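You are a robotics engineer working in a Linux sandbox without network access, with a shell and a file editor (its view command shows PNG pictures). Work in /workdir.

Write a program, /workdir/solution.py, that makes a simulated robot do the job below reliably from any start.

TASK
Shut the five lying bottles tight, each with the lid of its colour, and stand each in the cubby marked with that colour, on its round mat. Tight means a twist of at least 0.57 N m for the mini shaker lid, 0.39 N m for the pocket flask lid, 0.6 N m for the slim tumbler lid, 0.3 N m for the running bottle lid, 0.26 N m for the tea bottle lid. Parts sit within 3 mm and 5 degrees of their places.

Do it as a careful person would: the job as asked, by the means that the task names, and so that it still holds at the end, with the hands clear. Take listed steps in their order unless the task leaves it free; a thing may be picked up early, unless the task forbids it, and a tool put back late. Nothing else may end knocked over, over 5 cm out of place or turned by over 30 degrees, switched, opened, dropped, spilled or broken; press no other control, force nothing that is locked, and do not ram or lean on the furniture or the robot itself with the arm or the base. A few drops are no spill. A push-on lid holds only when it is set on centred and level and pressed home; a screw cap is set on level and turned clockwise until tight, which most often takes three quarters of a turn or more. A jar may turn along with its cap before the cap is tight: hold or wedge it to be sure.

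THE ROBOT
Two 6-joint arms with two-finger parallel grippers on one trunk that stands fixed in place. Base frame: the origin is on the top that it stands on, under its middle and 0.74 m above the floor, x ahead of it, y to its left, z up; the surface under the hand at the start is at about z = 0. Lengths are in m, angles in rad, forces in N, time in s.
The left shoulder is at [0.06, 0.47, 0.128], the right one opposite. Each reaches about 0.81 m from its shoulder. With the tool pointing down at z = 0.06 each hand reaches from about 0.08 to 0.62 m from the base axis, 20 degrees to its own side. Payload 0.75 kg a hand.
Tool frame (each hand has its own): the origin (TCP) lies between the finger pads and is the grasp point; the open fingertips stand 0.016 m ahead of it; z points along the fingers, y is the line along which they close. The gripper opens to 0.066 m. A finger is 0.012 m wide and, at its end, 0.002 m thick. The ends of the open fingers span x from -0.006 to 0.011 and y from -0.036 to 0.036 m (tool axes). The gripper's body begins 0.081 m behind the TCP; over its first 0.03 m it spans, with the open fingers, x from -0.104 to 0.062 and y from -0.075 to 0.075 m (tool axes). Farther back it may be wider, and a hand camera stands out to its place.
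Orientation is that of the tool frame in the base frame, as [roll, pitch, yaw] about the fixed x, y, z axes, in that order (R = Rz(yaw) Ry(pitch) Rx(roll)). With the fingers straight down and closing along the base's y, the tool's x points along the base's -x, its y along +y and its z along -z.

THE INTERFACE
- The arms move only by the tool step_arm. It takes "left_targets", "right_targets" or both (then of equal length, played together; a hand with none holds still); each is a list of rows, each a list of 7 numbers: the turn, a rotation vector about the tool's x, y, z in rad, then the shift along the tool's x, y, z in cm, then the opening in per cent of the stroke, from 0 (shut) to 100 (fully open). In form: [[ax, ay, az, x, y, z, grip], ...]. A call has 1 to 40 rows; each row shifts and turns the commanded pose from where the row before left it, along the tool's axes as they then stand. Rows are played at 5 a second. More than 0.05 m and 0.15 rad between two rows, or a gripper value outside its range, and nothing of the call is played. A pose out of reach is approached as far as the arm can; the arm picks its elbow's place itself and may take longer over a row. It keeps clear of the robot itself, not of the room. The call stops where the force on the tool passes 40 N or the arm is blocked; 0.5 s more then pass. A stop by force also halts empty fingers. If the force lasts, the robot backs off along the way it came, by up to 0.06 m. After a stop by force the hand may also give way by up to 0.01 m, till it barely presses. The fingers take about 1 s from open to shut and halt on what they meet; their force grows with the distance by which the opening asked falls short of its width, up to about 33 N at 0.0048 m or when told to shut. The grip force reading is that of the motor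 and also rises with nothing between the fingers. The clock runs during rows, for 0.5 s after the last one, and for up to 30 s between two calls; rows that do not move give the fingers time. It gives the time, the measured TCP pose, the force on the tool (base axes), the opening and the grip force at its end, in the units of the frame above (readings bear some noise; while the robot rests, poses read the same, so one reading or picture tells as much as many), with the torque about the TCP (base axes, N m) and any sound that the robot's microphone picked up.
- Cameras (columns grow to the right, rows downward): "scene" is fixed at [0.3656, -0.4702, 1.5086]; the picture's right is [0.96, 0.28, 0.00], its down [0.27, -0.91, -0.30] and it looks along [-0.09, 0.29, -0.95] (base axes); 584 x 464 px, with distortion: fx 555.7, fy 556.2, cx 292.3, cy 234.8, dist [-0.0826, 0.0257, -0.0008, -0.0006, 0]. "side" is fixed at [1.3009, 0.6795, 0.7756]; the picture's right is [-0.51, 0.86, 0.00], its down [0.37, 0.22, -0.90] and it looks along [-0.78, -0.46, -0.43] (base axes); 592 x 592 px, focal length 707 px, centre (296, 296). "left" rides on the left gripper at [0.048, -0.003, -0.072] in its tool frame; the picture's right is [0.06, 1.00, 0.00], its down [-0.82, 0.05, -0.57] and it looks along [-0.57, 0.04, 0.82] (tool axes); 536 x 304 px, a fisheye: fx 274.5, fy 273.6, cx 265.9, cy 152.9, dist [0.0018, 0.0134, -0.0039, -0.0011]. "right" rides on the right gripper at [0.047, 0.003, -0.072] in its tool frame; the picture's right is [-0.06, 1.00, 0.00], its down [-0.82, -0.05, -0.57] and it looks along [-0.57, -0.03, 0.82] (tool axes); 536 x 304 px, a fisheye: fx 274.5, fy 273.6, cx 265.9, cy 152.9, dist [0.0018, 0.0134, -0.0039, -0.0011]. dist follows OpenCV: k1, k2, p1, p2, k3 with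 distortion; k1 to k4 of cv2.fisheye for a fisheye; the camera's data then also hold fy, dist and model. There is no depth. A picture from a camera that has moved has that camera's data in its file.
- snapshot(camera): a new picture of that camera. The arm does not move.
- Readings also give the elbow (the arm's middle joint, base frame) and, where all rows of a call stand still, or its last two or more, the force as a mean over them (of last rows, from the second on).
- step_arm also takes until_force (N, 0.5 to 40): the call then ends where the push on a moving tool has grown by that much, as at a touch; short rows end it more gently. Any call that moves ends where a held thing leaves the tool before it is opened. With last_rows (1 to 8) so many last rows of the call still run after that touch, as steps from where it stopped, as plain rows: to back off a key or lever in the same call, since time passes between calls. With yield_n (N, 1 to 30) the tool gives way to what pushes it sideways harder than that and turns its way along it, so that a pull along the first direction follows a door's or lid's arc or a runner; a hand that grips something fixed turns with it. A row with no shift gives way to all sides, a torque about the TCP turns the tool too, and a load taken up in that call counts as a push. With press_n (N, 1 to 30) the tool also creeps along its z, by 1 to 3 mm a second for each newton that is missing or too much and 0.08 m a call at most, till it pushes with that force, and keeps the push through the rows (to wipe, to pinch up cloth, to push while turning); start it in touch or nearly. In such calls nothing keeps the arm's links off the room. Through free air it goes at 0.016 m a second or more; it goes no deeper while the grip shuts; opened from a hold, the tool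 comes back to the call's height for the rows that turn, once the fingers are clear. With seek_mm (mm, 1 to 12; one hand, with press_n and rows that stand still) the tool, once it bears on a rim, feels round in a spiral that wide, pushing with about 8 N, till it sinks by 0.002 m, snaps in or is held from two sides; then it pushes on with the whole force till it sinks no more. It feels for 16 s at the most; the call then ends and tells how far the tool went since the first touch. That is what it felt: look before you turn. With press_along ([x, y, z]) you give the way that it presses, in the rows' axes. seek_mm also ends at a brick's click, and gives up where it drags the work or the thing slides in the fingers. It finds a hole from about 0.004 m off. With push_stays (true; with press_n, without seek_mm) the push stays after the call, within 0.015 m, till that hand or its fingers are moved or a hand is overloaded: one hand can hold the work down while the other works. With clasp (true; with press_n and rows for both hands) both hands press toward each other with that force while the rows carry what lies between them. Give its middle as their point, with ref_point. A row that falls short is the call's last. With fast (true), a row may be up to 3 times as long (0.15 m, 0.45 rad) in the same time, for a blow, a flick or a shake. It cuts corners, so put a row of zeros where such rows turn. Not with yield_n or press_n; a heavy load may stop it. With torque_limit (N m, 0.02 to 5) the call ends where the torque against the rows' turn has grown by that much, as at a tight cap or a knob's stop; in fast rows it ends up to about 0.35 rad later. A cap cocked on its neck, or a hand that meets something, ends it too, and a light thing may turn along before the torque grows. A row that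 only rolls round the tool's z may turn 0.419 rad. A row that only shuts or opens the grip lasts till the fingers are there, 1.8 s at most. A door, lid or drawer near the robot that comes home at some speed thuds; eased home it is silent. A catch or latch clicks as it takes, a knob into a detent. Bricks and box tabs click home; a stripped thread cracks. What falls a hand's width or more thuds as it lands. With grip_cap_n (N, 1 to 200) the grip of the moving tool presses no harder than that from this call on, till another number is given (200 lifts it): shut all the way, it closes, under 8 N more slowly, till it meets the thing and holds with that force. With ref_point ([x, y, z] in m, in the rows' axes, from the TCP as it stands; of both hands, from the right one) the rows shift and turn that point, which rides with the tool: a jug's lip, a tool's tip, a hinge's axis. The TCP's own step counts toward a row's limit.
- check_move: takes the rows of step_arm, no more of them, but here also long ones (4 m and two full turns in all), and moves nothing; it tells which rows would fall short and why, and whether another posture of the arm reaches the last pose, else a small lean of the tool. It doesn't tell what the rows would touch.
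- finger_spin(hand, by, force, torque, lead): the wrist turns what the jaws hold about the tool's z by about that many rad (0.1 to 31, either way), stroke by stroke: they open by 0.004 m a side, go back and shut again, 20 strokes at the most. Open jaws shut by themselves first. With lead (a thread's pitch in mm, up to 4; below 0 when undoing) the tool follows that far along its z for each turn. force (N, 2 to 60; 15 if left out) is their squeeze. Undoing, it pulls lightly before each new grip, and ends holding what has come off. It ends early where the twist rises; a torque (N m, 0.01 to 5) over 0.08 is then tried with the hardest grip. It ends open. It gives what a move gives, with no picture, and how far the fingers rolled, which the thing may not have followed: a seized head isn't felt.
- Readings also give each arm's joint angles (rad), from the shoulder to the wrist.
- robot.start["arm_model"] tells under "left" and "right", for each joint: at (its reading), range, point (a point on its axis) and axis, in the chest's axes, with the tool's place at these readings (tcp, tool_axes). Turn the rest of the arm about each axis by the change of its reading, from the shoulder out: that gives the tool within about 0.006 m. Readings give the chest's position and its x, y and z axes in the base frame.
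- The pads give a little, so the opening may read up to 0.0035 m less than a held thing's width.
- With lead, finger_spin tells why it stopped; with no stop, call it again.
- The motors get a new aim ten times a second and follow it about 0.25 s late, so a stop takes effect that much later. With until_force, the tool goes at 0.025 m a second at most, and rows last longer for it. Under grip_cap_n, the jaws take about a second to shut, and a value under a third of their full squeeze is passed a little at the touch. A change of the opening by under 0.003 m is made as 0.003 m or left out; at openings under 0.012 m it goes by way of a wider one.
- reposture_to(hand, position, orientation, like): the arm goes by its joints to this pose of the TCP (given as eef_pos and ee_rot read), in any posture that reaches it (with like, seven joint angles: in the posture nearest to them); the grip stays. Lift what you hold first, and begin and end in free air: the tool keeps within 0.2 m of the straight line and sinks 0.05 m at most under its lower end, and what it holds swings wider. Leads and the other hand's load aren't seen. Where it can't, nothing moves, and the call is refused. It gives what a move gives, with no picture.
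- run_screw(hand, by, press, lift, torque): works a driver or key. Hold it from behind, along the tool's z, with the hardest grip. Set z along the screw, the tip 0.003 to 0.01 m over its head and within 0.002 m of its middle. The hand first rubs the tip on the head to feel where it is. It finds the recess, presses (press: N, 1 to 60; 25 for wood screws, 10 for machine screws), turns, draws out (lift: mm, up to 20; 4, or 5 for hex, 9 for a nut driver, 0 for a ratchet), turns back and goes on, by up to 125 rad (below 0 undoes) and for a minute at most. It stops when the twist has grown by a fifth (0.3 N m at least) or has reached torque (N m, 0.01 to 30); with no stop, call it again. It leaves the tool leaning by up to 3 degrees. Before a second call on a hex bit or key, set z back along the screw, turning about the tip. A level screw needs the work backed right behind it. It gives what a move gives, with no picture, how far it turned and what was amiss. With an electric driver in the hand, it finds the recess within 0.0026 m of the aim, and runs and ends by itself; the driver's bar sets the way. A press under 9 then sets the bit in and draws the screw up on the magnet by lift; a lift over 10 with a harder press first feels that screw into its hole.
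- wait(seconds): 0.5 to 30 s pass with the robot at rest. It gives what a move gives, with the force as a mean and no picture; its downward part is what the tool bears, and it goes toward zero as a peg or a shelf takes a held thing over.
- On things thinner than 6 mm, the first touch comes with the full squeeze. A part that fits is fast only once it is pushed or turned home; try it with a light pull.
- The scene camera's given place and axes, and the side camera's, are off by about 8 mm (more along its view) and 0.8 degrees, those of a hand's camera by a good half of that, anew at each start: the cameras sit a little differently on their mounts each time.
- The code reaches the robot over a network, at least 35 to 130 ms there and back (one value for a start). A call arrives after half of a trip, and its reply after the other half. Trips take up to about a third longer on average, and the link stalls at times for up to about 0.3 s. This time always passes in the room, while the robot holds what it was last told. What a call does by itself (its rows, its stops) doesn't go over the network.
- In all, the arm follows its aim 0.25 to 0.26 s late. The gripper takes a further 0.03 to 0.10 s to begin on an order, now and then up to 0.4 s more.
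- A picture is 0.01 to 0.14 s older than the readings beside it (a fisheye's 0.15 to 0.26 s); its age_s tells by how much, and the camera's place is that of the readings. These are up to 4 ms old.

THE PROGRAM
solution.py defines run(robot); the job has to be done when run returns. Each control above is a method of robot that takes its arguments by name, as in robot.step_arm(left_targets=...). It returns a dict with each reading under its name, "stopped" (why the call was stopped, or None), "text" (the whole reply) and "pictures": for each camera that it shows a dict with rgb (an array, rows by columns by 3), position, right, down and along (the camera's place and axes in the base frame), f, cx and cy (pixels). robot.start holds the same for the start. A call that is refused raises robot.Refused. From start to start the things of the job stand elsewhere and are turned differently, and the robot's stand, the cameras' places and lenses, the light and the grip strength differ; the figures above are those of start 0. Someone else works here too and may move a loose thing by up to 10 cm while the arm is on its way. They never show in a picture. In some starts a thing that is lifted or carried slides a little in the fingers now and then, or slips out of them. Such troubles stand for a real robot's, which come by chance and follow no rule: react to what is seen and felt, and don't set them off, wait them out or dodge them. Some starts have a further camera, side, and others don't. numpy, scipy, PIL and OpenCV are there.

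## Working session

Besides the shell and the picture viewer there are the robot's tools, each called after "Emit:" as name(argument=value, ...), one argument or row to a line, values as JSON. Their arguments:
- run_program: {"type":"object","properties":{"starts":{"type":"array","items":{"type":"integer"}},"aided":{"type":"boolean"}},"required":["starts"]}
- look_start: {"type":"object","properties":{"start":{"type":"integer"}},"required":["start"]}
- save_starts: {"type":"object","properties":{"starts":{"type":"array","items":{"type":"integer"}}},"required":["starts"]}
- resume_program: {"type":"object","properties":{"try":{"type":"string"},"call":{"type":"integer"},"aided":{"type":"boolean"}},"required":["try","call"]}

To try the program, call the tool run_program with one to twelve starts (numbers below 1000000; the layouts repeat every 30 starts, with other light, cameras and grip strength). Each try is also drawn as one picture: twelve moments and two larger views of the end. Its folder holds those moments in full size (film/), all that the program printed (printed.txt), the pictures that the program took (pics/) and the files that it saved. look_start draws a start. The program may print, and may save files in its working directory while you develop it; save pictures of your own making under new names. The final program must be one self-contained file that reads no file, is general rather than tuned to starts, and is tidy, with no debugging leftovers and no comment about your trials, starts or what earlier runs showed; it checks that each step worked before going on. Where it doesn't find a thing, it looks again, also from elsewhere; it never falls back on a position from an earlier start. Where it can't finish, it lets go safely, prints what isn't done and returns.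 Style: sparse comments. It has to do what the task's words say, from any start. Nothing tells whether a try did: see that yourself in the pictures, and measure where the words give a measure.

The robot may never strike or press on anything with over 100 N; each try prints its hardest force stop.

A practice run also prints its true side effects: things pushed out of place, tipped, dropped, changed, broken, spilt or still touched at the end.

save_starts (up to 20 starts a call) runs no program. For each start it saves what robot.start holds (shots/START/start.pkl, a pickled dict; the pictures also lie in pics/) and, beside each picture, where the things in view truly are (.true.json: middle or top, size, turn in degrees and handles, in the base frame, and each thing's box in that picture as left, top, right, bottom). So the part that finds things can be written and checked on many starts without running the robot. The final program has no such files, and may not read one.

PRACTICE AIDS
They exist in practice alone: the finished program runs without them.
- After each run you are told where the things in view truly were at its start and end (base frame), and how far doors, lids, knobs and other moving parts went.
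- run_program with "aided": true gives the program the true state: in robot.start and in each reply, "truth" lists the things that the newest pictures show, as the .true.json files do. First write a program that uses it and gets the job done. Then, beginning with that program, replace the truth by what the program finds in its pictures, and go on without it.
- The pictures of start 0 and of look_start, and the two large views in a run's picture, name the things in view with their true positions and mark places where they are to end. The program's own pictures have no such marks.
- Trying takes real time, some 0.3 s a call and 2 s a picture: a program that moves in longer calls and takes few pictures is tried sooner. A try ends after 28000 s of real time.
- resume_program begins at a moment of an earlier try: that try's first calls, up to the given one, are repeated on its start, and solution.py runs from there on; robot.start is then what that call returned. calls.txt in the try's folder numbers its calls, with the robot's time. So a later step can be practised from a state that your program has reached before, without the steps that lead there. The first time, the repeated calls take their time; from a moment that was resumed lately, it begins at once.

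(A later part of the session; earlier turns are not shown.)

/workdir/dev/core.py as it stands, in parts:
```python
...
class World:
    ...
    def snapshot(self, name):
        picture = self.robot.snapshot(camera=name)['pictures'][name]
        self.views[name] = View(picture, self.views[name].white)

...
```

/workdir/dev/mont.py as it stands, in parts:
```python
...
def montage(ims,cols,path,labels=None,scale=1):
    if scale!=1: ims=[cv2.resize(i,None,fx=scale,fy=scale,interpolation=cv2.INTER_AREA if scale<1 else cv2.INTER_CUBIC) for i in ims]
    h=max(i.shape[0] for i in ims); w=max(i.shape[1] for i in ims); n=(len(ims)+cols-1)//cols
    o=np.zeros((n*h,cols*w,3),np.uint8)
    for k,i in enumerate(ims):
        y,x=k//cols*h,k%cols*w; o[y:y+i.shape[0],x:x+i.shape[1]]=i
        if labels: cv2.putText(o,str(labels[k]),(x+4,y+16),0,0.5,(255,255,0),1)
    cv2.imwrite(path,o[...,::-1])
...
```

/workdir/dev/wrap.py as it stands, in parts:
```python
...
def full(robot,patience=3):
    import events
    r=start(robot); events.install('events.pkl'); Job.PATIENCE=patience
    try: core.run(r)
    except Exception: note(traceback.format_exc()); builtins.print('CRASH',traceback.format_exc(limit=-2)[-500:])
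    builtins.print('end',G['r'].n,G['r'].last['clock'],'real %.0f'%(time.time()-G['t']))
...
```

View /workdir/runs/037_start70020/film.png

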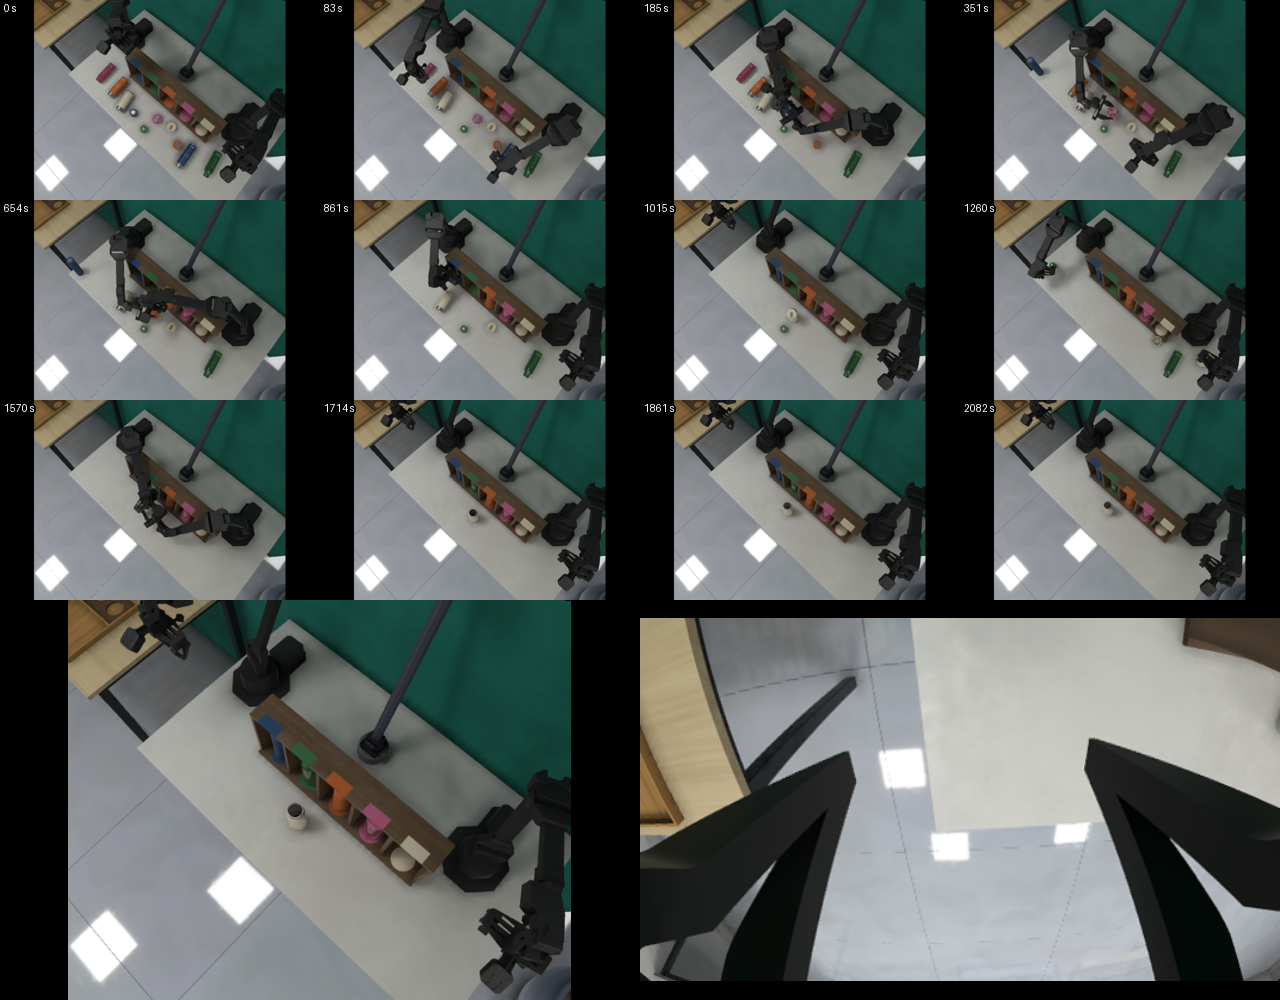

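```bash
cd /workdir/runs/037_start70020; ls | head -20; ls pics | wc -l; ls film; head -c 600 calls.txt; echo; cat printed.txt; cat ../../dev/wrap.py
```

```text
calls.txt
film
film.png
pics
printed.txt
solution.py
502
00_0s.png
01_83s.png
02_185s.png
03_351s.png
04_654s.png
05_861s.png
06_1015s.png
07_1260s.png
08_1570s.png
09_1714s.png
10_1861s.png
11_2082s.png
1 5.4 s step_arm
2 9.5 s step_arm
3 9.7 s snapshot
4 18.4 s step_arm
5 18.5 s snapshot
6 22.8 s step_arm
7 22.9 s snapshot
8 27.2 s step_arm
9 27.4 s snapshot
10 32.0 s step_arm
11 34.6 s step_arm
12 34.8 s snapshot
13 39.0 s step_arm
14 39.1 s snapshot
15 43.5 s step_arm
16 43.6 s snapshot
17 48.4 s step_arm
18 48.5 s snapshot
19 56.0 s step_arm
20 56.1 s snapshot
21 57.8 s step_arm
22 58.0 s snapshot
23 59.4 s step_arm
24 60.6 s step_arm
25 61.8 s step_arm
26 63.8 s step_arm
27 63.9 s snapshot
28 65.4 s step_arm
29 67.3 s step_arm
30 68.9 s step_arm
31 69.0 s snapshot
32 77.4 s step_arm
33 8
Setback: the left hand did not get hold of the slim tumbler
Setback: the right hand did not get hold of the slim tumbler
Setback: the right hand did not get hold of the slim tumbler
Setback: the left hand did not get hold of the slim tumbler
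Setback: the right hand did not get hold of the slim tumbler
Setback: the left hand did not get hold of the slim tumbler
Setback: the right hand did not get hold of the slim tumbler
Not done: the slim tumbler is not shut tight.
Not done: the slim tumbler is not on its mat.
"""dev harness: logs, overlays, errors against the truth, saved states"""
import core, pickle, time, builtins, traceback
from core import *
from base import Log
from aid import truth_frame,diff
np.set_printoptions(precision=2,suppress=True,linewidth=200)
G={}
def note(*a): builtins.print(G['r'].n,*a,file=G['f'],flush=True)
def say(*a):
    note(*a)
    if a[0] in ('Setback:',) or str(a[0]).startswith('Not'): builtins.print(G['r'].n,*[str(x)[:150] for x in a])
    if a[0]=='Setback:': note(traceback.format_exc(limit=-4))
core.print=say
def short(t): return t.shape.tint[:2]+('L' if t.shape is t.model.lid else 'S' if t.shape is t.model.shut else '') if hasattr(t,'model') else 'rack'
_snap=World.snapshot
def snap(w,name):
    res=w.robot.snapshot(camera=name); w.views[name]=View(res['pictures'][name],w.views[name].white); G['truth']={t['name']:t for t in res.get('truth',[])}
World.snapshot=snap
_study=World.study
def study(w,name):
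    T0=w.cameras[name].T; S=_study(w,name); out=[]
    for t,x in S.items():
        if x.support+x.against<8: continue
        e=''; tr=G.get('truth',{}).get(getattr(t,'name',0))
        if tr and t.found:
            sh,T=truth_frame(tr)
            if 'lid' in t.name: T=shift([*tr['centre'][:2],tr['foot_top_z'][0]])
            e='(%.0f,%.0f,%.0f'%tuple((t.T-T)[:3,3]*1000)+('|%.0fd)'%(angle_between(t.T[:3,2],T[:3,2])/DEG) if angle_between(t.T[:3,2],T[:3,2])>1.5*DEG else ')')
        out.append('%s%s:%d/%d%s'%(short(t),'*'*bool(t.parent),x.support,x.against,e))
    note('look',name,'d%.1f'%(apart(T0,w.cameras[name].T)[0]*1000),' '.join(out),' '.join('MISS '+short(t) for t in w.wanted if not t.found))
    if S: np.save('dbg_%03d.npy'%w.robot.n,np.vstack([np.c_[x.pixels,np.where(x.sure<.3,0,1+(np.abs(x.miss)>1))] for x in S.values()]))
    return S
World.study=study
def save(job):
    r=job.world.robot; job.world.robot=None; pickle.dump(job,open('w_%03d.pkl'%r.n,'wb')); job.world.robot=r
def trace(cls,name,keep=False):
    f=getattr(cls,name)
    def g(s,*a,**k):
        note('>',name,*[getattr(x,'side',None) or short(x) for x in a if isinstance(x,(Arm,Thing))])
        if keep: save(s)
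        return f(s,*a,**k)
    g.__name__=name; setattr(cls,name,g)
for n in ('pick','stand','close_on','release','put_aside','let_go','survey','seat','put_on_mat','carry_in','free_hand','put_down_here','lower'): trace(Job,n)
for n in ('next_step','set_on','screw'): trace(Job,n,True)
_glide=Arm.glide
def glide(a,T,*x,**k):
    _glide(a,T,*x,**k); note('  glide',a.side[0],diff(T,a.T).round(1),'q3 %.2f'%a.q[2])
Arm.glide=glide
_next=Job.next_step
def next_step(j):
    step,plan=_next(j); say('STEP',step.__name__,short(plan[0]),plan[1][0],j.world.reading['clock'],'nudge'*bool(j.world.nudge)); return step,plan
Job.next_step=next_step
_roll=Arm.roll
def roll(a,angle,step,lead=0.,**k):
    h=a.heading; s=_roll(a,angle,step,lead,**k); o=a.world.arms[OTHER[a.side]]
    if step<.3: note('  roll %.2f of %.2f'%(h-a.heading,angle),k,'STOP'*bool(s),'tw %.2f hw %.1f'%(a.twist,o.width*1000),'turned %.1f'%(o.load.turned if o.load else 0),a.world.reading.get('sound') or '')
    return s
Arm.roll=roll
_call=Arm.call
def call(a,*x,**k):
    r=_call(a,*x,**k)
    if r.get('sound') or r['stopped'] and 'torque_limit' not in k: note('  event',r.get('sound'),r['stopped'])
    if 'seek_mm' in k: note('  seek')
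    return r
Arm.call=call
_off=core.off_mat
def off(w,b):
    import sys
    d=_off(w,b)
    if sys._getframe(1).f_code.co_name!='plan_shelving': note('  off',short(b),'held'*bool(b.parent),(d[:2]*1000).round(1))
    return d
core.off_mat=off
_cs=World.check_slip
def cs(w,name,t):
    r,L=t.rest,t.local; _cs(w,name,t)
    if t.rest is not r: note('  slip',short(t),(np.array(apart(inverse(L),inverse(t.local)))*[1000,1/DEG]).round(1))
World.check_slip=cs
def start(robot):
    G['r']=Log(robot); G['f']=open('debug.txt','w'); G['t']=time.time(); return G['r']
def resume(robot,run,n):
    r=start(robot); r.n=n; job=pickle.load(open('/workdir/runs/%s/w_%03d.pkl'%(run,n),'rb')); job.world.robot=r
    for t in job.world.wanted:
        m=MODELS[t.model.tint]; t.shape=m.lid if t.shape is t.model.lid else m.shut if t.shape is t.model.shut else m.bottle; t.model=m
    return job
def steps(job,count=99):
    while count and not all(b.shelved for b in job.bottles.values()):
        step,plan=job.next_step(); step(*plan); count-=1
def full(robot,patience=3):
    import events
    r=start(robot); events.install('events.pkl'); Job.PATIENCE=patience
    try: core.run(r)
    except Exception: note(traceback.format_exc()); builtins.print('CRASH',traceback.format_exc(limit=-2)[-500:])
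    builtins.print('end',G['r'].n,G['r'].last['clock'],'real %.0f'%(time.time()-G['t']))
def faults(table):
    """dev only: opens the fingers in mid-carry. table: start -> (kind, which, row)"""
    import os
    s=int(os.getcwd().split('start')[-1])
    if s not in table: return
    kind,which,row=table[s]; count=[0]; travel=Arm.travel; call=Arm.call; last=[None]
    def tr(a,T,*x,**k):
        t=a.load
        if t and t.rest is not last[0] and ('L' if t.is_lid else 'S' if t.capped else 'B')==kind and G.get('fresh'):
            G['fresh']=False; count[0]+=1
            if count[0]==which: G['drop']=row
        return travel(a,T,*x,**k)
    def cl(a,control,*x,**k):
        rows=k.get(a.side+'_targets')
        if G.get('drop') is not None and rows and len(rows)>5:
            r=min(G.pop('drop'),len(rows)-4); say('Not: injected drop of',short(a.load),'row',r,'of',len(rows))
            for q in rows[r:r+3]: q[6]=100
        return call(a,control,*x,**k)
    pick=Job.pick
    def pk(*a,**k): pick(*a,**k); G['fresh']=True
    Arm.travel,Arm.call,Job.pick=tr,cl,pk
```

```bash
cd /workdir/runs/037_start70020; ls pics | grep png | tr '\n' ' ' | cut -c1-5000; echo; cat ../../dev/mz.py; cat ../../dev/mont.py | head -30
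```

```text
000_left.png 000_right.png 000_scene.png 000_side.png 004_scene.png 007_left.png 009_left.png 012_left.png 016_right.png 018_right.png 021_right.png 023_scene.png 026_right.png 028_right.png 034_right.png 039_right.png 043_left.png 046_left.png 049_left.png 058_left.png 061_left.png 070_left.png 078_right.png 080_right.png 087_right.png 1001_right.png 1003_scene.png 1005_right.png 1007_right.png 1011_right.png 1019_right.png 1021_right.png 1029_right.png 1037_left.png 1054_scene.png 1056_left.png 1058_left.png 1060_left.png 1063_right.png 1065_right.png 1067_right.png 1069_scene.png 1071_left.png 1073_left.png 1077_left.png 1084_left.png 1086_left.png 1092_left.png 1100_right.png 126_left.png 127_scene.png 131_right.png 133_right.png 140_right.png 148_right.png 153_right.png 161_right.png 162_scene.png 166_left.png 168_left.png 171_left.png 174_left.png 178_right.png 180_right.png 183_right.png 192_right.png 194_right.png 204_right.png 213_left.png 215_left.png 219_left.png 259_right.png 260_scene.png 263_left.png 265_left.png 269_left.png 277_left.png 279_left.png 282_left.png 285_left.png 288_left.png 293_left.png 296_left.png 299_left.png 303_left.png 306_left.png 313_left.png 315_left.png 317_left.png 319_scene.png 321_left.png 323_left.png 326_left.png 332_left.png 336_right.png 338_right.png 341_right.png 347_right.png 349_right.png 357_right.png 365_left.png 367_left.png 373_left.png 405_right.png 406_scene.png 409_left.png 411_left.png 416_left.png 420_left.png 422_left.png 426_left.png 428_left.png 430_left.png 434_left.png 439_left.png 444_left.png 447_left.png 453_left.png 458_left.png 460_left.png 462_left.png 464_scene.png 467_right.png 469_right.png 472_right.png 475_right.png 477_right.png 480_right.png 482_right.png 485_right.png 489_right.png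 494_right.png 496_right.png 498_right.png 500_scene.png 503_left.png 505_left.png 508_left.png 515_left.png 518_right.png 520_right.png 523_right.png 529_right.png 532_right.png 541_right.png 546_left.png 548_left.png 554_left.png 574_scene.png 576_left.png 578_left.png 580_left.png 583_right.png 585_right.png 587_right.png 589_scene.png 591_left.png 593_left.png 596_left.png 600_left.png 602_left.png 609_left.png 617_right.png 636_left.png 644_left.png 648_scene.png 650_left.png 652_left.png 654_left.png 657_right.png 659_right.png 661_right.png 663_scene.png 665_right.png 667_right.png 671_right.png 679_right.png 682_right.png 690_right.png 691_scene.png 693_right.png 695_right.png 699_right.png 706_right.png 709_left.png 711_left.png 713_left.png 720_left.png 722_left.png 731_left.png 737_right.png 739_right.png 741_right.png 771_left.png 772_scene.png 775_right.png 777_right.png 782_right.png 790_right.png 792_right.png 796_right.png 799_right.png 801_right.png 805_right.png 810_right.png 812_right.png 814_right.png 817_scene.png 820_left.png 822_left.png 825_left.png 828_left.png 831_left.png 839_left.png 845_right.png 866_scene.png 868_left.png 870_left.png 872_left.png 875_right.png 877_right.png 879_right.png 881_scene.png 883_right.png 885_right.png 888_right.png 894_right.png 896_right.png 900_right.png 908_left.png 927_scene.png 929_left.png 931_left.png 933_left.png 936_right.png 938_right.png 940_right.png 942_scene.png 944_left.png 946_left.png 949_left.png 953_left.png 955_left.png 963_left.png 971_right.png 988_scene.png 990_left.png 992_left.png 994_left.png 997_right.png 999_right.png 

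from mont import *
import sys,os
# mz.py run/n[:x0:y0:x1:y1],... cols scale gamma
cols=int(sys.argv[2]); sc=float(sys.argv[3]); gam=float(sys.argv[4]) if len(sys.argv)>4 else .7
ims=[];names=[];cache={}
for spec in sys.argv[1].split(','):
    if '/' in spec: run,spec=spec.split('/')
    if run not in cache: cache={run:{n:p['rgb'] for n,c,p in pics('/workdir/runs/'+run)}}
    n,*b=map(int,spec.split(':')); x0,y0,x1,y1=b or (0,0,999,999)
    im=cache[run][n][y0:y1,x0:x1]; im=(255*(im/255.)**gam).astype(np.uint8)
    im=cv2.resize(im,None,fx=sc,fy=sc,interpolation=cv2.INTER_CUBIC)
    f='/workdir/runs/%s/dbg_%03d.npy'%(run,n)
    if os.path.exists(f) and len(sys.argv)<=5:
        for x,y,k in np.load(f): cv2.circle(im,(int((x+.5-x0)*sc),int((y+.5-y0)*sc)),1,[(90,90,255),(0,255,0),(255,0,0)][int(k)],-1)
    ims.append(im); names.append('%s %d'%(run[-2:],n))
montage(ims,cols,'/workdir/pics/m.png',names)
import sys; sys.path.insert(0,'/workdir/dev')
from base import *
import cv2
def montage(ims,cols,path,labels=None,scale=1):
    if scale!=1: ims=[cv2.resize(i,None,fx=scale,fy=scale,interpolation=cv2.INTER_AREA if scale<1 else cv2.INTER_CUBIC) for i in ims]
    h=max(i.shape[0] for i in ims); w=max(i.shape[1] for i in ims); n=(len(ims)+cols-1)//cols
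    o=np.zeros((n*h,cols*w,3),np.uint8)
    for k,i in enumerate(ims):
        y,x=k//cols*h,k%cols*w; o[y:y+i.shape[0],x:x+i.shape[1]]=i
        if labels: cv2.putText(o,str(labels[k]),(x+4,y+16),0,0.5,(255,255,0),1)
    cv2.imwrite(path,o[...,::-1])
def pics(run,cam=None):
    return [(n,c,p) for n,name,kw,res in readlog(run) for c,p in res.get('pictures',{}).items() if cam is None or c in cam]
```

```bash
cd /workdir/dev; cat > mp.py <<'EOF'
from mont import *
import glob,sys
run=sys.argv[1]; ns=sys.argv[2].split(','); cols=int(sys.argv[3]); sc=float(sys.argv[4])
ims=[cv2.imread(glob.glob('/workdir/runs/%s/pics/%03d_*.png'%(run,int(n)))[0])[...,::-1] for n in ns]
ims=[(255*(i/255.)**.7).astype(np.uint8) for i in ims]
montage(ims,cols,'/workdir/pics/m.png',ns,sc)
EOF
python3 mp.py 037_start70020 503,505,508,515,518,520,523,529,532,541,546,548,554,576,578,580 4 0.7; grep -n "" ../runs/037_start70020/calls.txt | sed -n '484,560p' | awk '{printf "%s %s %s | ", $1,$2,$4}'
```

```text
484:484 937.2 step_arm | 485:485 937.3 snapshot | 486:486 940.3 step_arm | 487:487 941.7 step_arm | 488:488 942.9 step_arm | 489:489 944.3 step_arm | 490:490 945.7 step_arm | 491:491 947.2 step_arm | 492:492 948.6 step_arm | 493:493 949.8 step_arm | 494:494 949.9 snapshot | 495:495 951.3 step_arm | 496:496 952.6 step_arm | 497:497 954.3 step_arm | 498:498 958.6 step_arm | 499:499 958.7 snapshot | 500:500 962.2 step_arm | 501:501 962.3 snapshot | 502:502 964.9 step_arm | 503:503 966.1 step_arm | 504:504 967.4 step_arm | 505:505 968.6 step_arm | 506:506 969.8 step_arm | 507:507 969.9 snapshot | 508:508 973.1 step_arm | 509:509 974.3 step_arm | 510:510 975.8 step_arm | 511:511 977.0 step_arm | 512:512 978.6 step_arm | 513:513 979.8 step_arm | 514:514 981.0 step_arm | 515:515 982.3 step_arm | 516:516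 983.5 step_arm | 517:517 989.3 step_arm | 518:518 990.5 step_arm | 519:519 992.8 step_arm | 520:520 993.8 step_arm | 521:521 995.0 step_arm | 522:522 997.8 step_arm | 523:523 1006.6 step_arm | 524:524 1013.4 step_arm | 525:525 1014.6 step_arm | 526:526 1014.8 snapshot | 527:527 1017.4 step_arm | 528:528 1017.5 snapshot | 529:529 1020.9 step_arm | 530:530 1021.0 snapshot | 531:531 1025.7 step_arm | 532:532 1025.8 snapshot | 533:533 1032.4 step_arm | 534:534 1034.6 step_arm | 535:535 1034.7 snapshot | 536:536 1037.6 step_arm | 537:537 1037.7 snapshot | 538:538 1041.9 step_arm | 539:539 1042.0 snapshot | 540:540 1047.1 step_arm | 541:541 1047.2 snapshot | 542:542 1055.3 step_arm | 543:543 1055.4 snapshot | 544:544 1058.5 step_arm | 545:545 1058.6 snapshot | 546:546 1061.4 step_arm | 547:547 1063.8 step_arm | 548:548 1063.9 snapshot | 549:549 1065.3 step_arm | 550:550 1067.0 step_arm | 551:551 1068.6 step_arm | 552:552 1068.7 snapshot | 553:553 1073.0 step_arm | 554:554 1073.1 snapshot | 555:555 1076.4 step_arm | 556:556 1077.8 step_arm | 557:557 1079.2 step_arm | 558:558 1080.7 step_arm | 559:559 1082.1 step_arm | 560:560 1083.3 step_arm | 
```

View /workdir/pics/m.png

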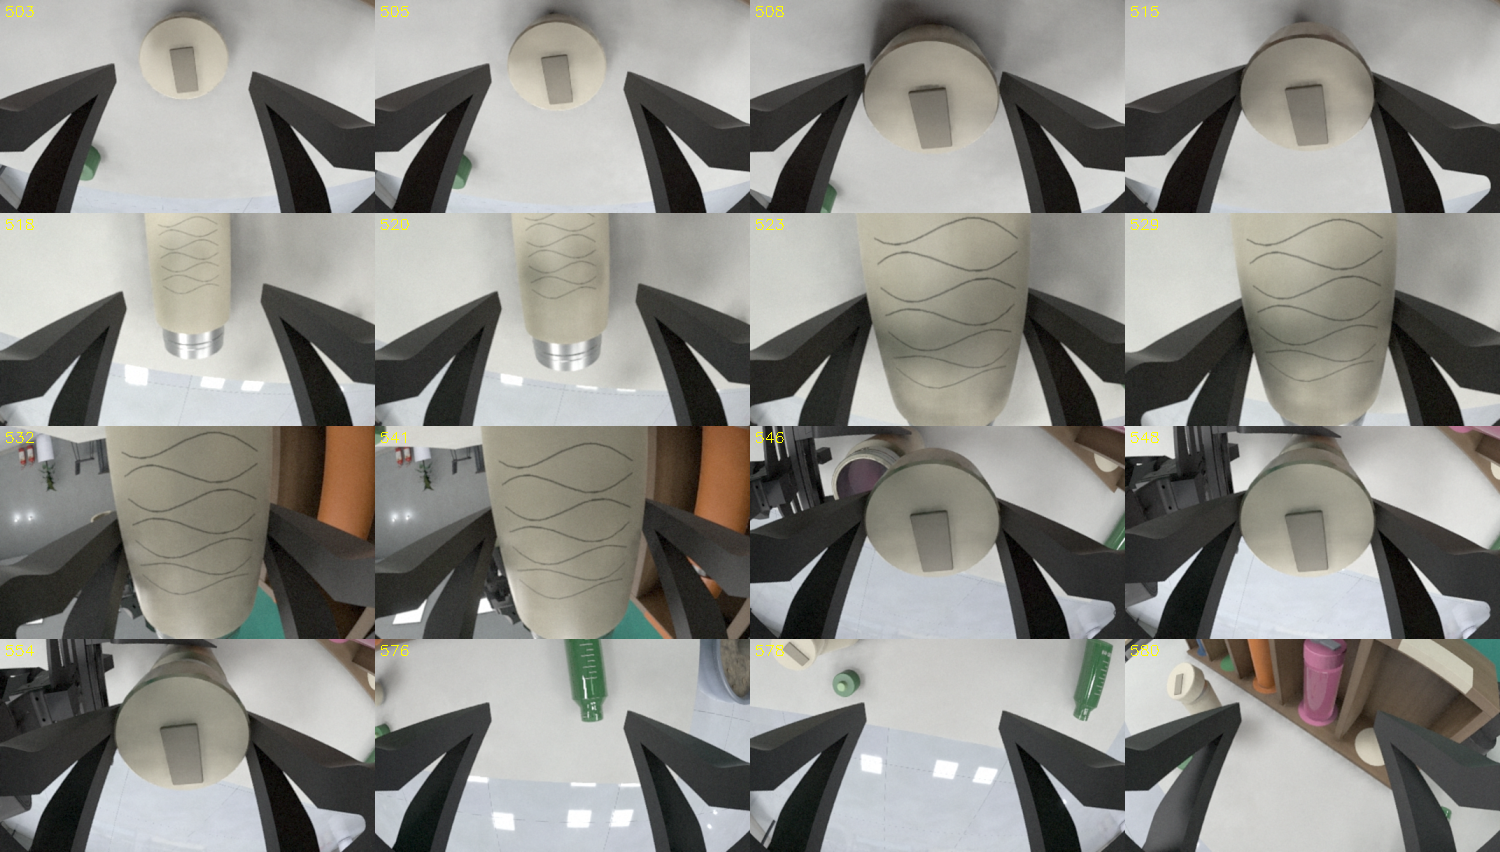

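```bash
cd /workdir/dev; python3 mp.py 037_start70020 583,585,587,591,593,596,600,602,609,617,636,644,650,652,654,657,659,661,665,667 4 0.7; grep -n "" ../runs/037_start70020/calls.txt | sed -n '560,620p' | awk '{printf "%s %s | ", $2,substr($4,1,2)}'; cat ../runs/037_start70020/pics/554_left.json | head -c 700
```

```text
1083.3 st | 1083.5 sn | 1084.8 st | 1086.0 st | 1087.2 st | 1088.5 st | 1089.7 st | 1091.4 st | 1096.7 st | 1096.8 sn | 1098.6 st | 1100.0 st | 1101.4 st | 1102.6 st | 1103.8 st | 1104.9 st | 1106.5 st | 1107.5 st | 1109.2 st | 1110.5 st | 1112.5 st | 1113.5 st | 1116.7 st | 1121.9 st | 1130.4 st | 1136.6 st | 1142.9 st | 1143.0 sn | 1146.2 st | 1147.7 st | 1149.1 st | 1150.5 st | 1151.9 st | 1153.2 st | 1155.2 st | 1155.3 sn | 1165.7 st | 1170.5 st | 1170.7 sn | 1173.8 st | 1174.0 sn | 1177.5 st | 1177.7 sn | 1182.8 st | 1183.0 sn | 1187.8 st | 1190.4 st | 1190.5 sn | 1193.7 st | 1193.8 sn | 1197.9 st | 1198.0 sn | 1203.0 st | 1203.1 sn | 1214.0 st | 1214.0 sn | 1215.7 st | 1215.8 sn | 1217.3 st | 1218.5 st | 1220.5 st | {"position": [0.3066, 0.0143, 0.2286], "right": [-0.4063, 0.9133, -0.0278], "down": [0.666, 0.3168, 0.6753], "along": [0.6256, 0.2559, -0.737], "f": 274.5, "cx": 265.9, "cy": 152.9, "fy": 273.6, "dist": [0.0018, 0.0134, -0.0039, -0.0011], "model": "fisheye", "age_s": 0.16}
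```

View /workdir/pics/m.png

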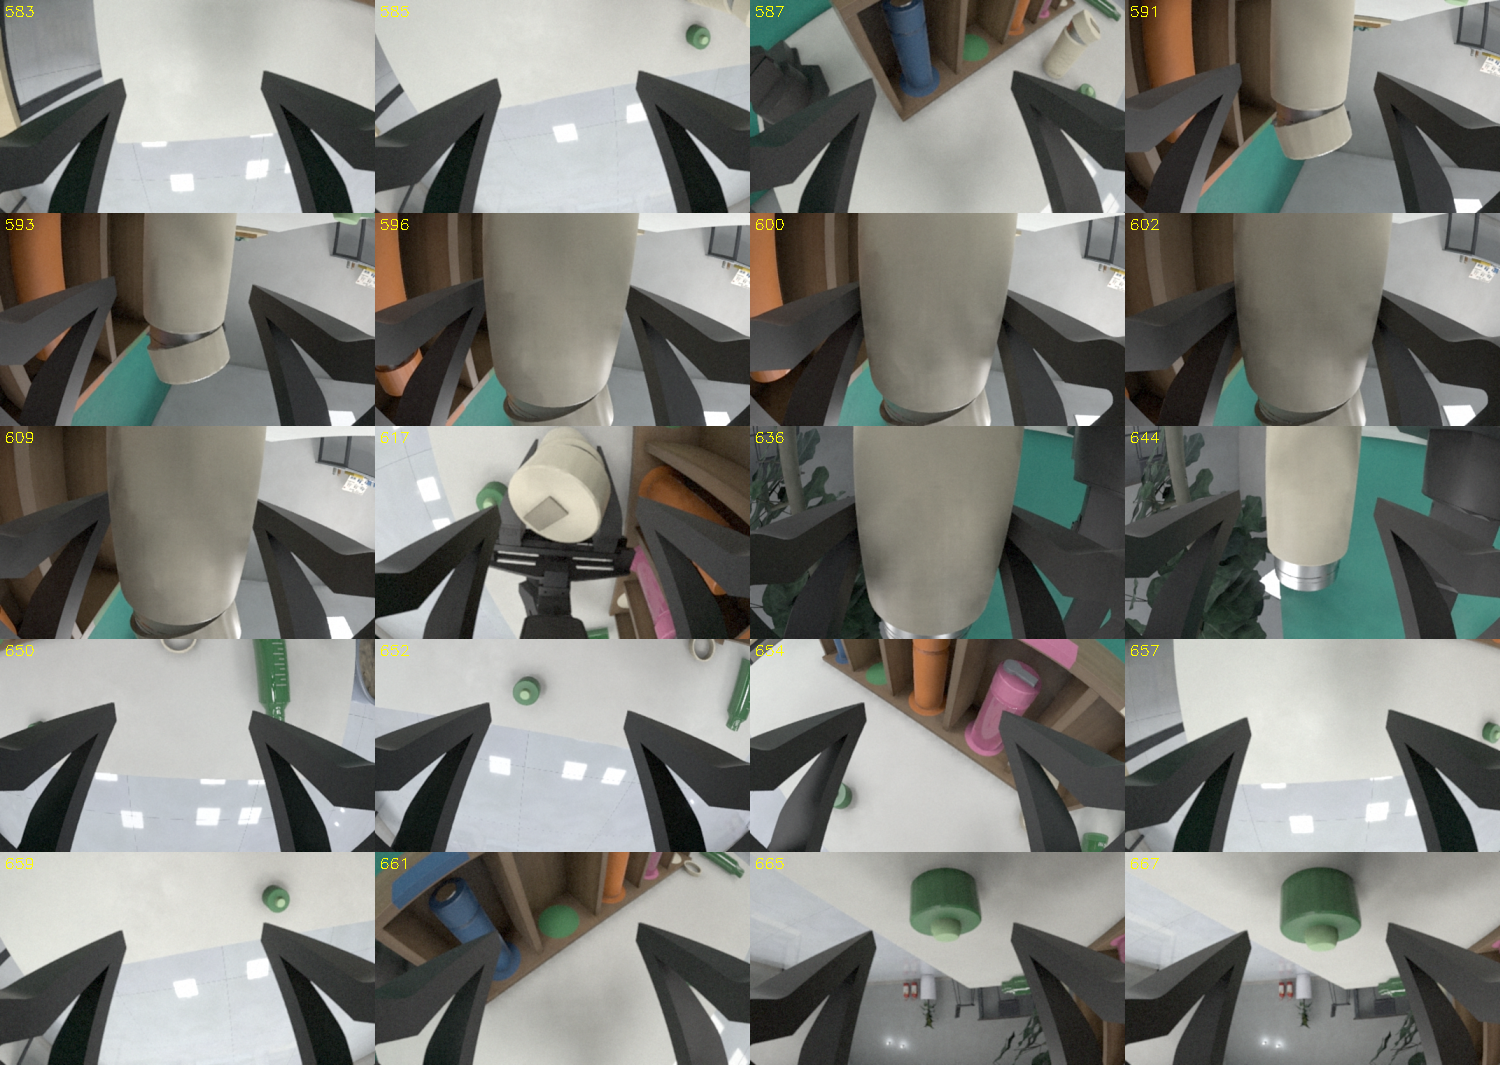

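```bash
cd /workdir; cat > solution.py <<'EOF'
import sys; sys.path.insert(0,'/workdir/dev')
from wrap import *
def run(robot): full(robot,2)
EOF
```

```text
(no output)
```

Emit:
run_program(
  starts=[70020,70013,70022],
  aided=true,
)

```text
start 70020: the program ran to its end; ended at 1329 s after 690 calls; force stops 0; side effects: none; picture: runs/038_start70020/film.png
truly, at the start (base frame, m): mini shaker middle [0.358, -0.395, 0.028], turned 95.0 degrees; pocket flask middle [0.397, 0.337, 0.024], turned 95.0 degrees; slim tumbler middle [0.408, -0.161, 0.027], turned 103.0 degrees; running bottle middle [0.332, 0.479, 0.027], turned 101.0 degrees; tea bottle middle [0.372, -0.262, 0.026], turned 93.0 degrees; mini shaker lid middle [0.35, 0.063, 0.015], turned 98.0 degrees; pocket flask lid middle [0.422, -0.07, 0.016], turned 97.0 degrees; slim tumbler lid middle [0.328, 0.161, 0.014], turned 100.0 degrees; running bottle lid middle [0.451, 0.048, 0.018], turned 98.0 degrees; tea bottle lid middle [0.384, 0.258, 0.014], turned 94.0 degrees
truly, at the end (base frame, m): mini shaker middle [0.215, 0.177, 0.085], turned 124.0 degrees; pocket flask middle [0.214, -0.206, 0.091], turned 63.0 degrees; slim tumbler middle [0.214, 0.306, 0.08], turned 109.0 degrees; running bottle middle [0.214, -0.078, 0.091], turned 50.0 degrees; tea bottle middle [0.214, 0.05, 0.087], turned 139.0 degrees; mini shaker lid middle [0.215, 0.177, 0.156], turned -125.0 degrees; pocket flask lid middle [0.214, -0.206, 0.17], turned -125.0 degrees; slim tumbler lid middle [0.214, 0.306, 0.145], turned -137.0 degrees; running bottle lid middle [0.214, -0.078, 0.172], turned 41.0 degrees; tea bottle lid middle [0.214, 0.05, 0.16], turned 142.0 degrees
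end 690 1328.9 real 2901

start 70013: the program ran to its end; ended at 1311 s after 686 calls; force stops 0; side effects: none; picture: runs/038_start70013/film.png
truly, at the start (base frame, m): mini shaker middle [0.358, -0.427, 0.028], turned 84.0 degrees; pocket flask middle [0.358, 0.315, 0.024], turned 91.0 degrees; slim tumbler middle [0.393, -0.182, 0.027], turned 101.0 degrees; running bottle middle [0.363, 0.425, 0.027], turned 82.0 degrees; tea bottle middle [0.398, -0.272, 0.026], turned 90.0 degrees; mini shaker lid middle [0.439, 0.023, 0.015], turned 87.0 degrees; pocket flask lid middle [0.353, -0.093, 0.016], turned 93.0 degrees; slim tumbler lid middle [0.327, 0.144, 0.014], turned 98.0 degrees; running bottle lid middle [0.339, -0.023, 0.018], turned 79.0 degrees; tea bottle lid middle [0.441, 0.247, 0.014], turned 91.0 degrees
truly, at the end (base frame, m): mini shaker middle [0.214, 0.128, 0.085], turned 144.0 degrees; pocket flask middle [0.214, -0.257, 0.091], turned 26.0 degrees; slim tumbler middle [0.215, 0.256, 0.08], turned 154.0 degrees; running bottle middle [0.214, -0.128, 0.091], turned 13.0 degrees; tea bottle middle [0.214, 0.0, 0.087], turned 155.0 degrees; mini shaker lid middle [0.214, 0.128, 0.156], turned 121.0 degrees; pocket flask lid middle [0.214, -0.257, 0.17], turned -37.0 degrees; slim tumbler lid middle [0.215, 0.256, 0.145], turned -93.0 degrees; running bottle lid middle [0.214, -0.128, 0.172], turned -86.0 degrees; tea bottle lid middle [0.214, 0.0, 0.16], turned 120.0 degrees
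end 686 1311.4 real 2942

start 70022: the program ran to its end; ended at 1461 s after 749 calls; force stops 1, the hardest at 40 N; side effects: none; picture: runs/038_start70022/film.png
truly, at the start (base frame, m): mini shaker middle [0.336, -0.409, 0.028], turned 77.0 degrees; pocket flask middle [0.43, 0.31, 0.024], turned 84.0 degrees; slim tumbler middle [0.353, -0.227, 0.027], turned 84.0 degrees; running bottle middle [0.379, 0.4, 0.027], turned 95.0 degrees; tea bottle middle [0.371, -0.306, 0.026], turned 88.0 degrees; mini shaker lid middle [0.469, 0.029, 0.015], turned 80.0 degrees; pocket flask lid middle [0.375, -0.095, 0.016], turned 86.0 degrees; slim tumbler lid middle [0.38, 0.104, 0.014], turned 81.0 degrees; running bottle lid middle [0.451, -0.042, 0.018], turned 92.0 degrees; tea bottle lid middle [0.429, 0.211, 0.014], turned 89.0 degrees
truly, at the end (base frame, m): mini shaker middle [0.215, 0.127, 0.085], turned 149.0 degrees; pocket flask middle [0.213, -0.256, 0.091], turned 22.0 degrees; slim tumbler middle [0.215, 0.256, 0.08], turned 114.0 degrees; running bottle middle [0.213, -0.127, 0.091], turned 28.0 degrees; tea bottle middle [0.214, -0.001, 0.087], turned 159.0 degrees; mini shaker lid middle [0.215, 0.127, 0.156], turned -85.0 degrees; pocket flask lid middle [0.213, -0.256, 0.17], turned -112.0 degrees; slim tumbler lid middle [0.215, 0.256, 0.145], turned 42.0 degrees; running bottle lid middle [0.213, -0.127, 0.172], turned 46.0 degrees; tea bottle lid middle [0.214, -0.001, 0.16], turned -167.0 degrees
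end 749 1460.6 real 3243
```

```bash
cd /workdir; cp dev/solution_037.py solution.py; ls runs | tail -5; grep -n "event\|Setback" runs/038_start70022/debug.txt | head
```

```text
037_start70022
037_start70023
038_start70013
038_start70020
038_start70022
201:212   event None stopped in row 2 (left hand): the force on the tool passed its limit at 40 N (the readings are from after the stop); the commanded pose is now the measured one
```

```bash
cd /workdir/runs/038_start70020; grep -n "STEP" debug.txt; a=$(grep "STEP shut cr" debug.txt | cut -d' ' -f1); awk -v a=$a '$1>=a+38 && $1<=a+66' debug.txt | cut -c1-170; awk -v a=$a '$1>=a+38 && $1<=a+66 {printf "%s %.1f %s | ", $1,$2-p,substr($4,1,2)} {p=$2}' calls.txt; echo; awk '$1>=495 && $1<=527 {printf "%s %.1f %s | ", $1,$2-p,substr($4,1,2)} {p=$2}' ../037_start70020/calls.txt
```

```text
11:18 STEP shut pi r 54.7 
84:102 STEP shelve piS l 215.6 
133:144 STEP shut or r 290.2 
212:234 STEP shelve orS l 458.6 
246:266 STEP shut bl l 521.3 
322:354 STEP shelve blS r 695.4 
383:408 STEP shut cr r 790.9 
471:514 STEP shelve crS l 980.7 
506:547 STEP move grL r 1043.3 
535:573 STEP shut gr l 1096.8 
605:653 STEP shelve grS r 1252.0 
446   glide r [-0.2  0.4 -1.7  0.  -0.1 -0.3] q3 1.46
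447   glide r [-2.  -0.1 -2.6 -0.3  0.3  0.2] q3 1.46
448   glide r [-1.3  0.6  0.8  0.2 -0.2  0.3] q3 1.45
449   glide r [ 0.4  0.6 -1.   0.1 -0.1 -0. ] q3 1.45
450   glide r [ 0.8  0.9  2.4  0.4 -0.2 -0.2] q3 1.45
450 > release right
452 look right d0.3 cr:58/11(0,-2,-0) 
452 > close_on right cr
453   glide r [ 0.2 -1.1  0.4  0.3  0.2 -0.1] q3 1.44
454   glide r [ 1.6  1.3  0.3  0.   0.1 -0.4] q3 1.42
455   glide r [-0.3  0.2 -1.4 -0.4 -0.2  0.3] q3 1.42
456   glide r [ 0.1  0.5 -0.4 -0.2 -0.1  0.1] q3 1.43
457 > set_on left cr crL
459 look left d0.2 rack:25/0 cr*:31/1(-1,-0,1) crL*:61/2(-1,-0,-1) 
460   glide l [ 0.3  1.6 -1.2  0.   0.4  0.2] q3 0.88
461 look left d0.3 rack:25/0 cr*:15/4(-0,-0,1) crL*:59/1(-0,-1,-1) 
462   glide l [ 0.4 -1.2  0.3 -0.1 -0.2 -0.1] q3 0.88
463   glide l [ 0.1 -1.3 -0.1 -0.1 -0.1  0. ] q3 0.88
464   glide l [-0.3 -0.7 -1.7  0.1 -0.  -0. ] q3 0.89
465   glide l [-0.7 -0.   0.7  0.1 -0.1  0. ] q3 0.89
466 look left d0.3 rack:25/0 cr*:15/3(-0,-1,1) crL*:61/2(0,-0,-0) 
467   glide l [-0.5  0.7  1.6 -0.5 -0.1 -0.2] q3 0.95
467 > screw left crS
469   glide l [-1.9  2.1  1.   0.4  0.2  0.2] q3 0.94
471   glide l [ 0.8  1.2  0.8 -0.1 -0.2  0.2] q3 0.94
473   roll 3.14 of 3.15 {'torque_limit': 0.15}  tw 0.19 hw 51.0 turned 0.0 
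446 1.4 st | 447 1.2 st | 448 1.2 st | 449 1.4 st | 450 1.4 st | 451 1.3 st | 452 0.1 sn | 453 1.6 st | 454 1.2 st | 455 1.2 st | 456 1.3 st | 457 1.7 st | 458 4.1 st | 459 0.1 sn | 460 3.4 st | 461 0.1 sn | 462 2.7 st | 463 1.3 st | 464 1.2 st | 465 1.2 st | 466 0.2 sn | 467 3.4 st | 468 1.2 st | 469 1.4 st | 470 1.7 st | 471 1.2 st | 472 1.7 st | 473 8.2 st | 474 1.3 st | 
495 1.4 st | 496 1.3 st | 497 1.7 st | 498 4.3 st | 499 0.1 sn | 500 3.5 st | 501 0.1 sn | 502 2.6 st | 503 1.2 st | 504 1.3 st | 505 1.2 st | 506 1.2 st | 507 0.1 sn | 508 3.2 st | 509 1.2 st | 510 1.5 st | 511 1.2 st | 512 1.6 st | 513 1.2 st | 514 1.2 st | 515 1.3 st | 516 1.2 st | 517 5.8 st | 518 1.2 st | 519 2.3 st | 520 1.0 st | 521 1.2 st | 522 2.8 st | 523 8.8 st | 524 6.8 st | 525 1.2 st | 526 0.2 sn | 527 2.6 st | 
```

```bash
cd /workdir/runs/038_start70022; awk '$1>=196 && $1<=222' debug.txt | cut -c1-190
```

```text
196 look right d0.5 rack:8/1 bl:34/0(2,-3,-0) cr:65/8(4,-1,-0) piL:16/0(4,-1,0) 
196 > close_on right cr
197   glide r [ 1.9  0.2  0.3  0.3 -0.3 -0.3] q3 1.38
198   glide r [ 0.4  0.4 -0.6 -0.1 -0.1 -0.1] q3 1.38
199 > set_on left cr crL
201 look left d0.2 rack:26/0 cr*:32/1(4,-0,-0) crL*:56/5(4,-1,-1) 
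202   glide l [ 0.1  0.5 -1.2  0.1  0.1  0.1] q3 0.59
203 look left d0.3 rack:21/0 cr*:14/3(5,-0,0) crL*:48/5(4,-0,-1) grL:9/0(4,-1,0) 
204   glide l [ 0.6 -1.5  1.4  0.1 -0.3  0.1] q3 0.58
205   glide l [-1.8 -1.9 -1.4 -0.2  0.1 -0.1] q3 0.62
206   glide l [-1.  -0.3 -0.9  0.2 -0.  -0.2] q3 0.62
207   glide l [0.  1.5 0.2 0.3 0.1 0. ] q3 0.61
208   glide l [ 0.7  0.1  1.3 -0.2 -0.   0.2] q3 0.61
209 look left d0.1 rack:19/0 cr*:14/1(5,-0,0) crL*:50/4(5,-1,-1) grL:9/0(4,-1,0) 
210   glide l [ 2.1  0.6  0.9 -0.2  0.1  0.2] q3 0.61
211   glide l [-0.4 -0.2  1.1  0.  -0.2 -0.1] q3 0.70
211 > screw left crS
212   event None stopped in row 2 (left hand): the force on the tool passed its limit at 40 N (the readings are from after the stop); the commanded pose is now the measured one
213   glide l [-0.2 -0.   5.5 -0.4 -0.7 -0.2] q3 0.75
214   glide l [-1.3  0.4  6.  -0.2 -0.3 -0.1] q3 0.74
215   glide l [-1.3 -0.7  1.  -0.1  0.1 -0.1] q3 0.74
218   roll 3.14 of 3.14 {'torque_limit': 0.15}  tw 0.17 hw 49.9 turned 0.0 
221   glide l [-0.2  1.1 -1.5  0.1  0.5  0.1] q3 0.70
```

```bash
cd /workdir; cat > solution.py <<'EOF'
import pickle
def run(robot):
    s=robot.start
    print({k:v for k,v in s.items() if k not in ('pictures','text','arm_model','truth')})
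    for c in ('left','right','side'):
        r=robot.snapshot(camera=c)
        for t in r.get('truth',[]):
            if 'tumbler' in t['name']: print(c,t)
EOF
cd dev; cat f1.py; python3 f1.py 038_start70022 left 207 219
```

```text
from base import *
import sys
np.set_printoptions(precision=3,suppress=True,linewidth=200)
run,side,a,b=sys.argv[1:5]
for n,k,kw,r in readlog('/workdir/runs/'+run):
    if int(a)<=n<=int(b) and k=='step_arm' and side+'_targets' in kw:
        print(n,len(kw[side+'_targets']),np.array(r[side+'_eef_pos'])*1000,'F',r[side+'_contact_force'],'w %.1f'%(r[side+'_width']*1000),'q',joints(r,side),'el',np.array(r[side+'_elbow'])*1000,(r['stopped'] or '')[:30],r.get('sound') or '')
207 3 [378.9  31.7 164. ] F [-8.1, 10.5, -6.2] w 54.5 q [ 0.974  0.759  0.616 -0.087  1.775  1.276] el [200.  264.1 305. ]  
208 3 [379.6  30.1 165.1] F [-12.1, 16.8, -6.1] w 54.5 q [ 0.972  0.759  0.611 -0.084  1.772  1.279] el [200.9 263.9 305.1]  
210 3 [380.6  30.5 165.1] F [12.7, -18.3, 4.7] w 54.5 q [ 0.974  0.759  0.613 -0.091  1.77   1.279] el [200.  264.  304.9]  
211 7 [378.3  29.8 151.2] F [11.0, -14.5, 2.3] w 54.5 q [ 0.981  0.735  0.705 -0.096  1.702  1.283] el [197.1 266.1 311. ]  
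212 2 [379.9  29.8 149.4] F [1.4, -1.9, 1.6] w 59.2 q [ 0.977  0.733  0.712 -0.094  1.689  1.285] el [197.  266.9 311. ] stopped in row 2 (left hand):  
213 4 [375.5  31.6 149.4] F [12.6, -18.3, 3.6] w 65.5 q [ 0.977  0.712  0.752 -0.08   1.674  1.285] el [194.9 270.1 315.9]  
214 3 [374.4  32.  149.9] F [-8.3, 11.6, -2.6] w 65.5 q [ 0.977  0.714  0.745 -0.077  1.686  1.285] el [194.9 270.1 315.9]  
215 4 [374.4  30.9 144.8] F [-7.4, 9.2, -1.1] w 65.5 q [ 0.976  0.724  0.744 -0.073  1.684  1.286] el [195.9 268.  312.9]  
216 5 [376.6  30.6 141.6] F [5.2, -9.3, 4.4] w 65.5 q [ 0.972  0.728  0.747 -0.07   1.672  2.501] el [197.1 268.  312. ]  
217 2 [376.1  31.1 142. ] F [-1.9, 3.7, 0.7] w 54.9 q [ 0.972  0.728  0.747 -0.07   1.677  2.501] el [198. 268. 312.]  
218 26 [375.2  30.4 141. ] F [0.4, -3.9, -0.1] w 54.9 q [ 0.974  0.726  0.754 -0.072  1.67  -0.632] el [197.1 267.9 312.9]  
219 2 [375.   30.5 141. ] F [1.6, -3.7, 0.8] w 65.8 q [ 0.974  0.726  0.754 -0.07   1.672 -0.632] el [197.1 267.9 312.9]  
```

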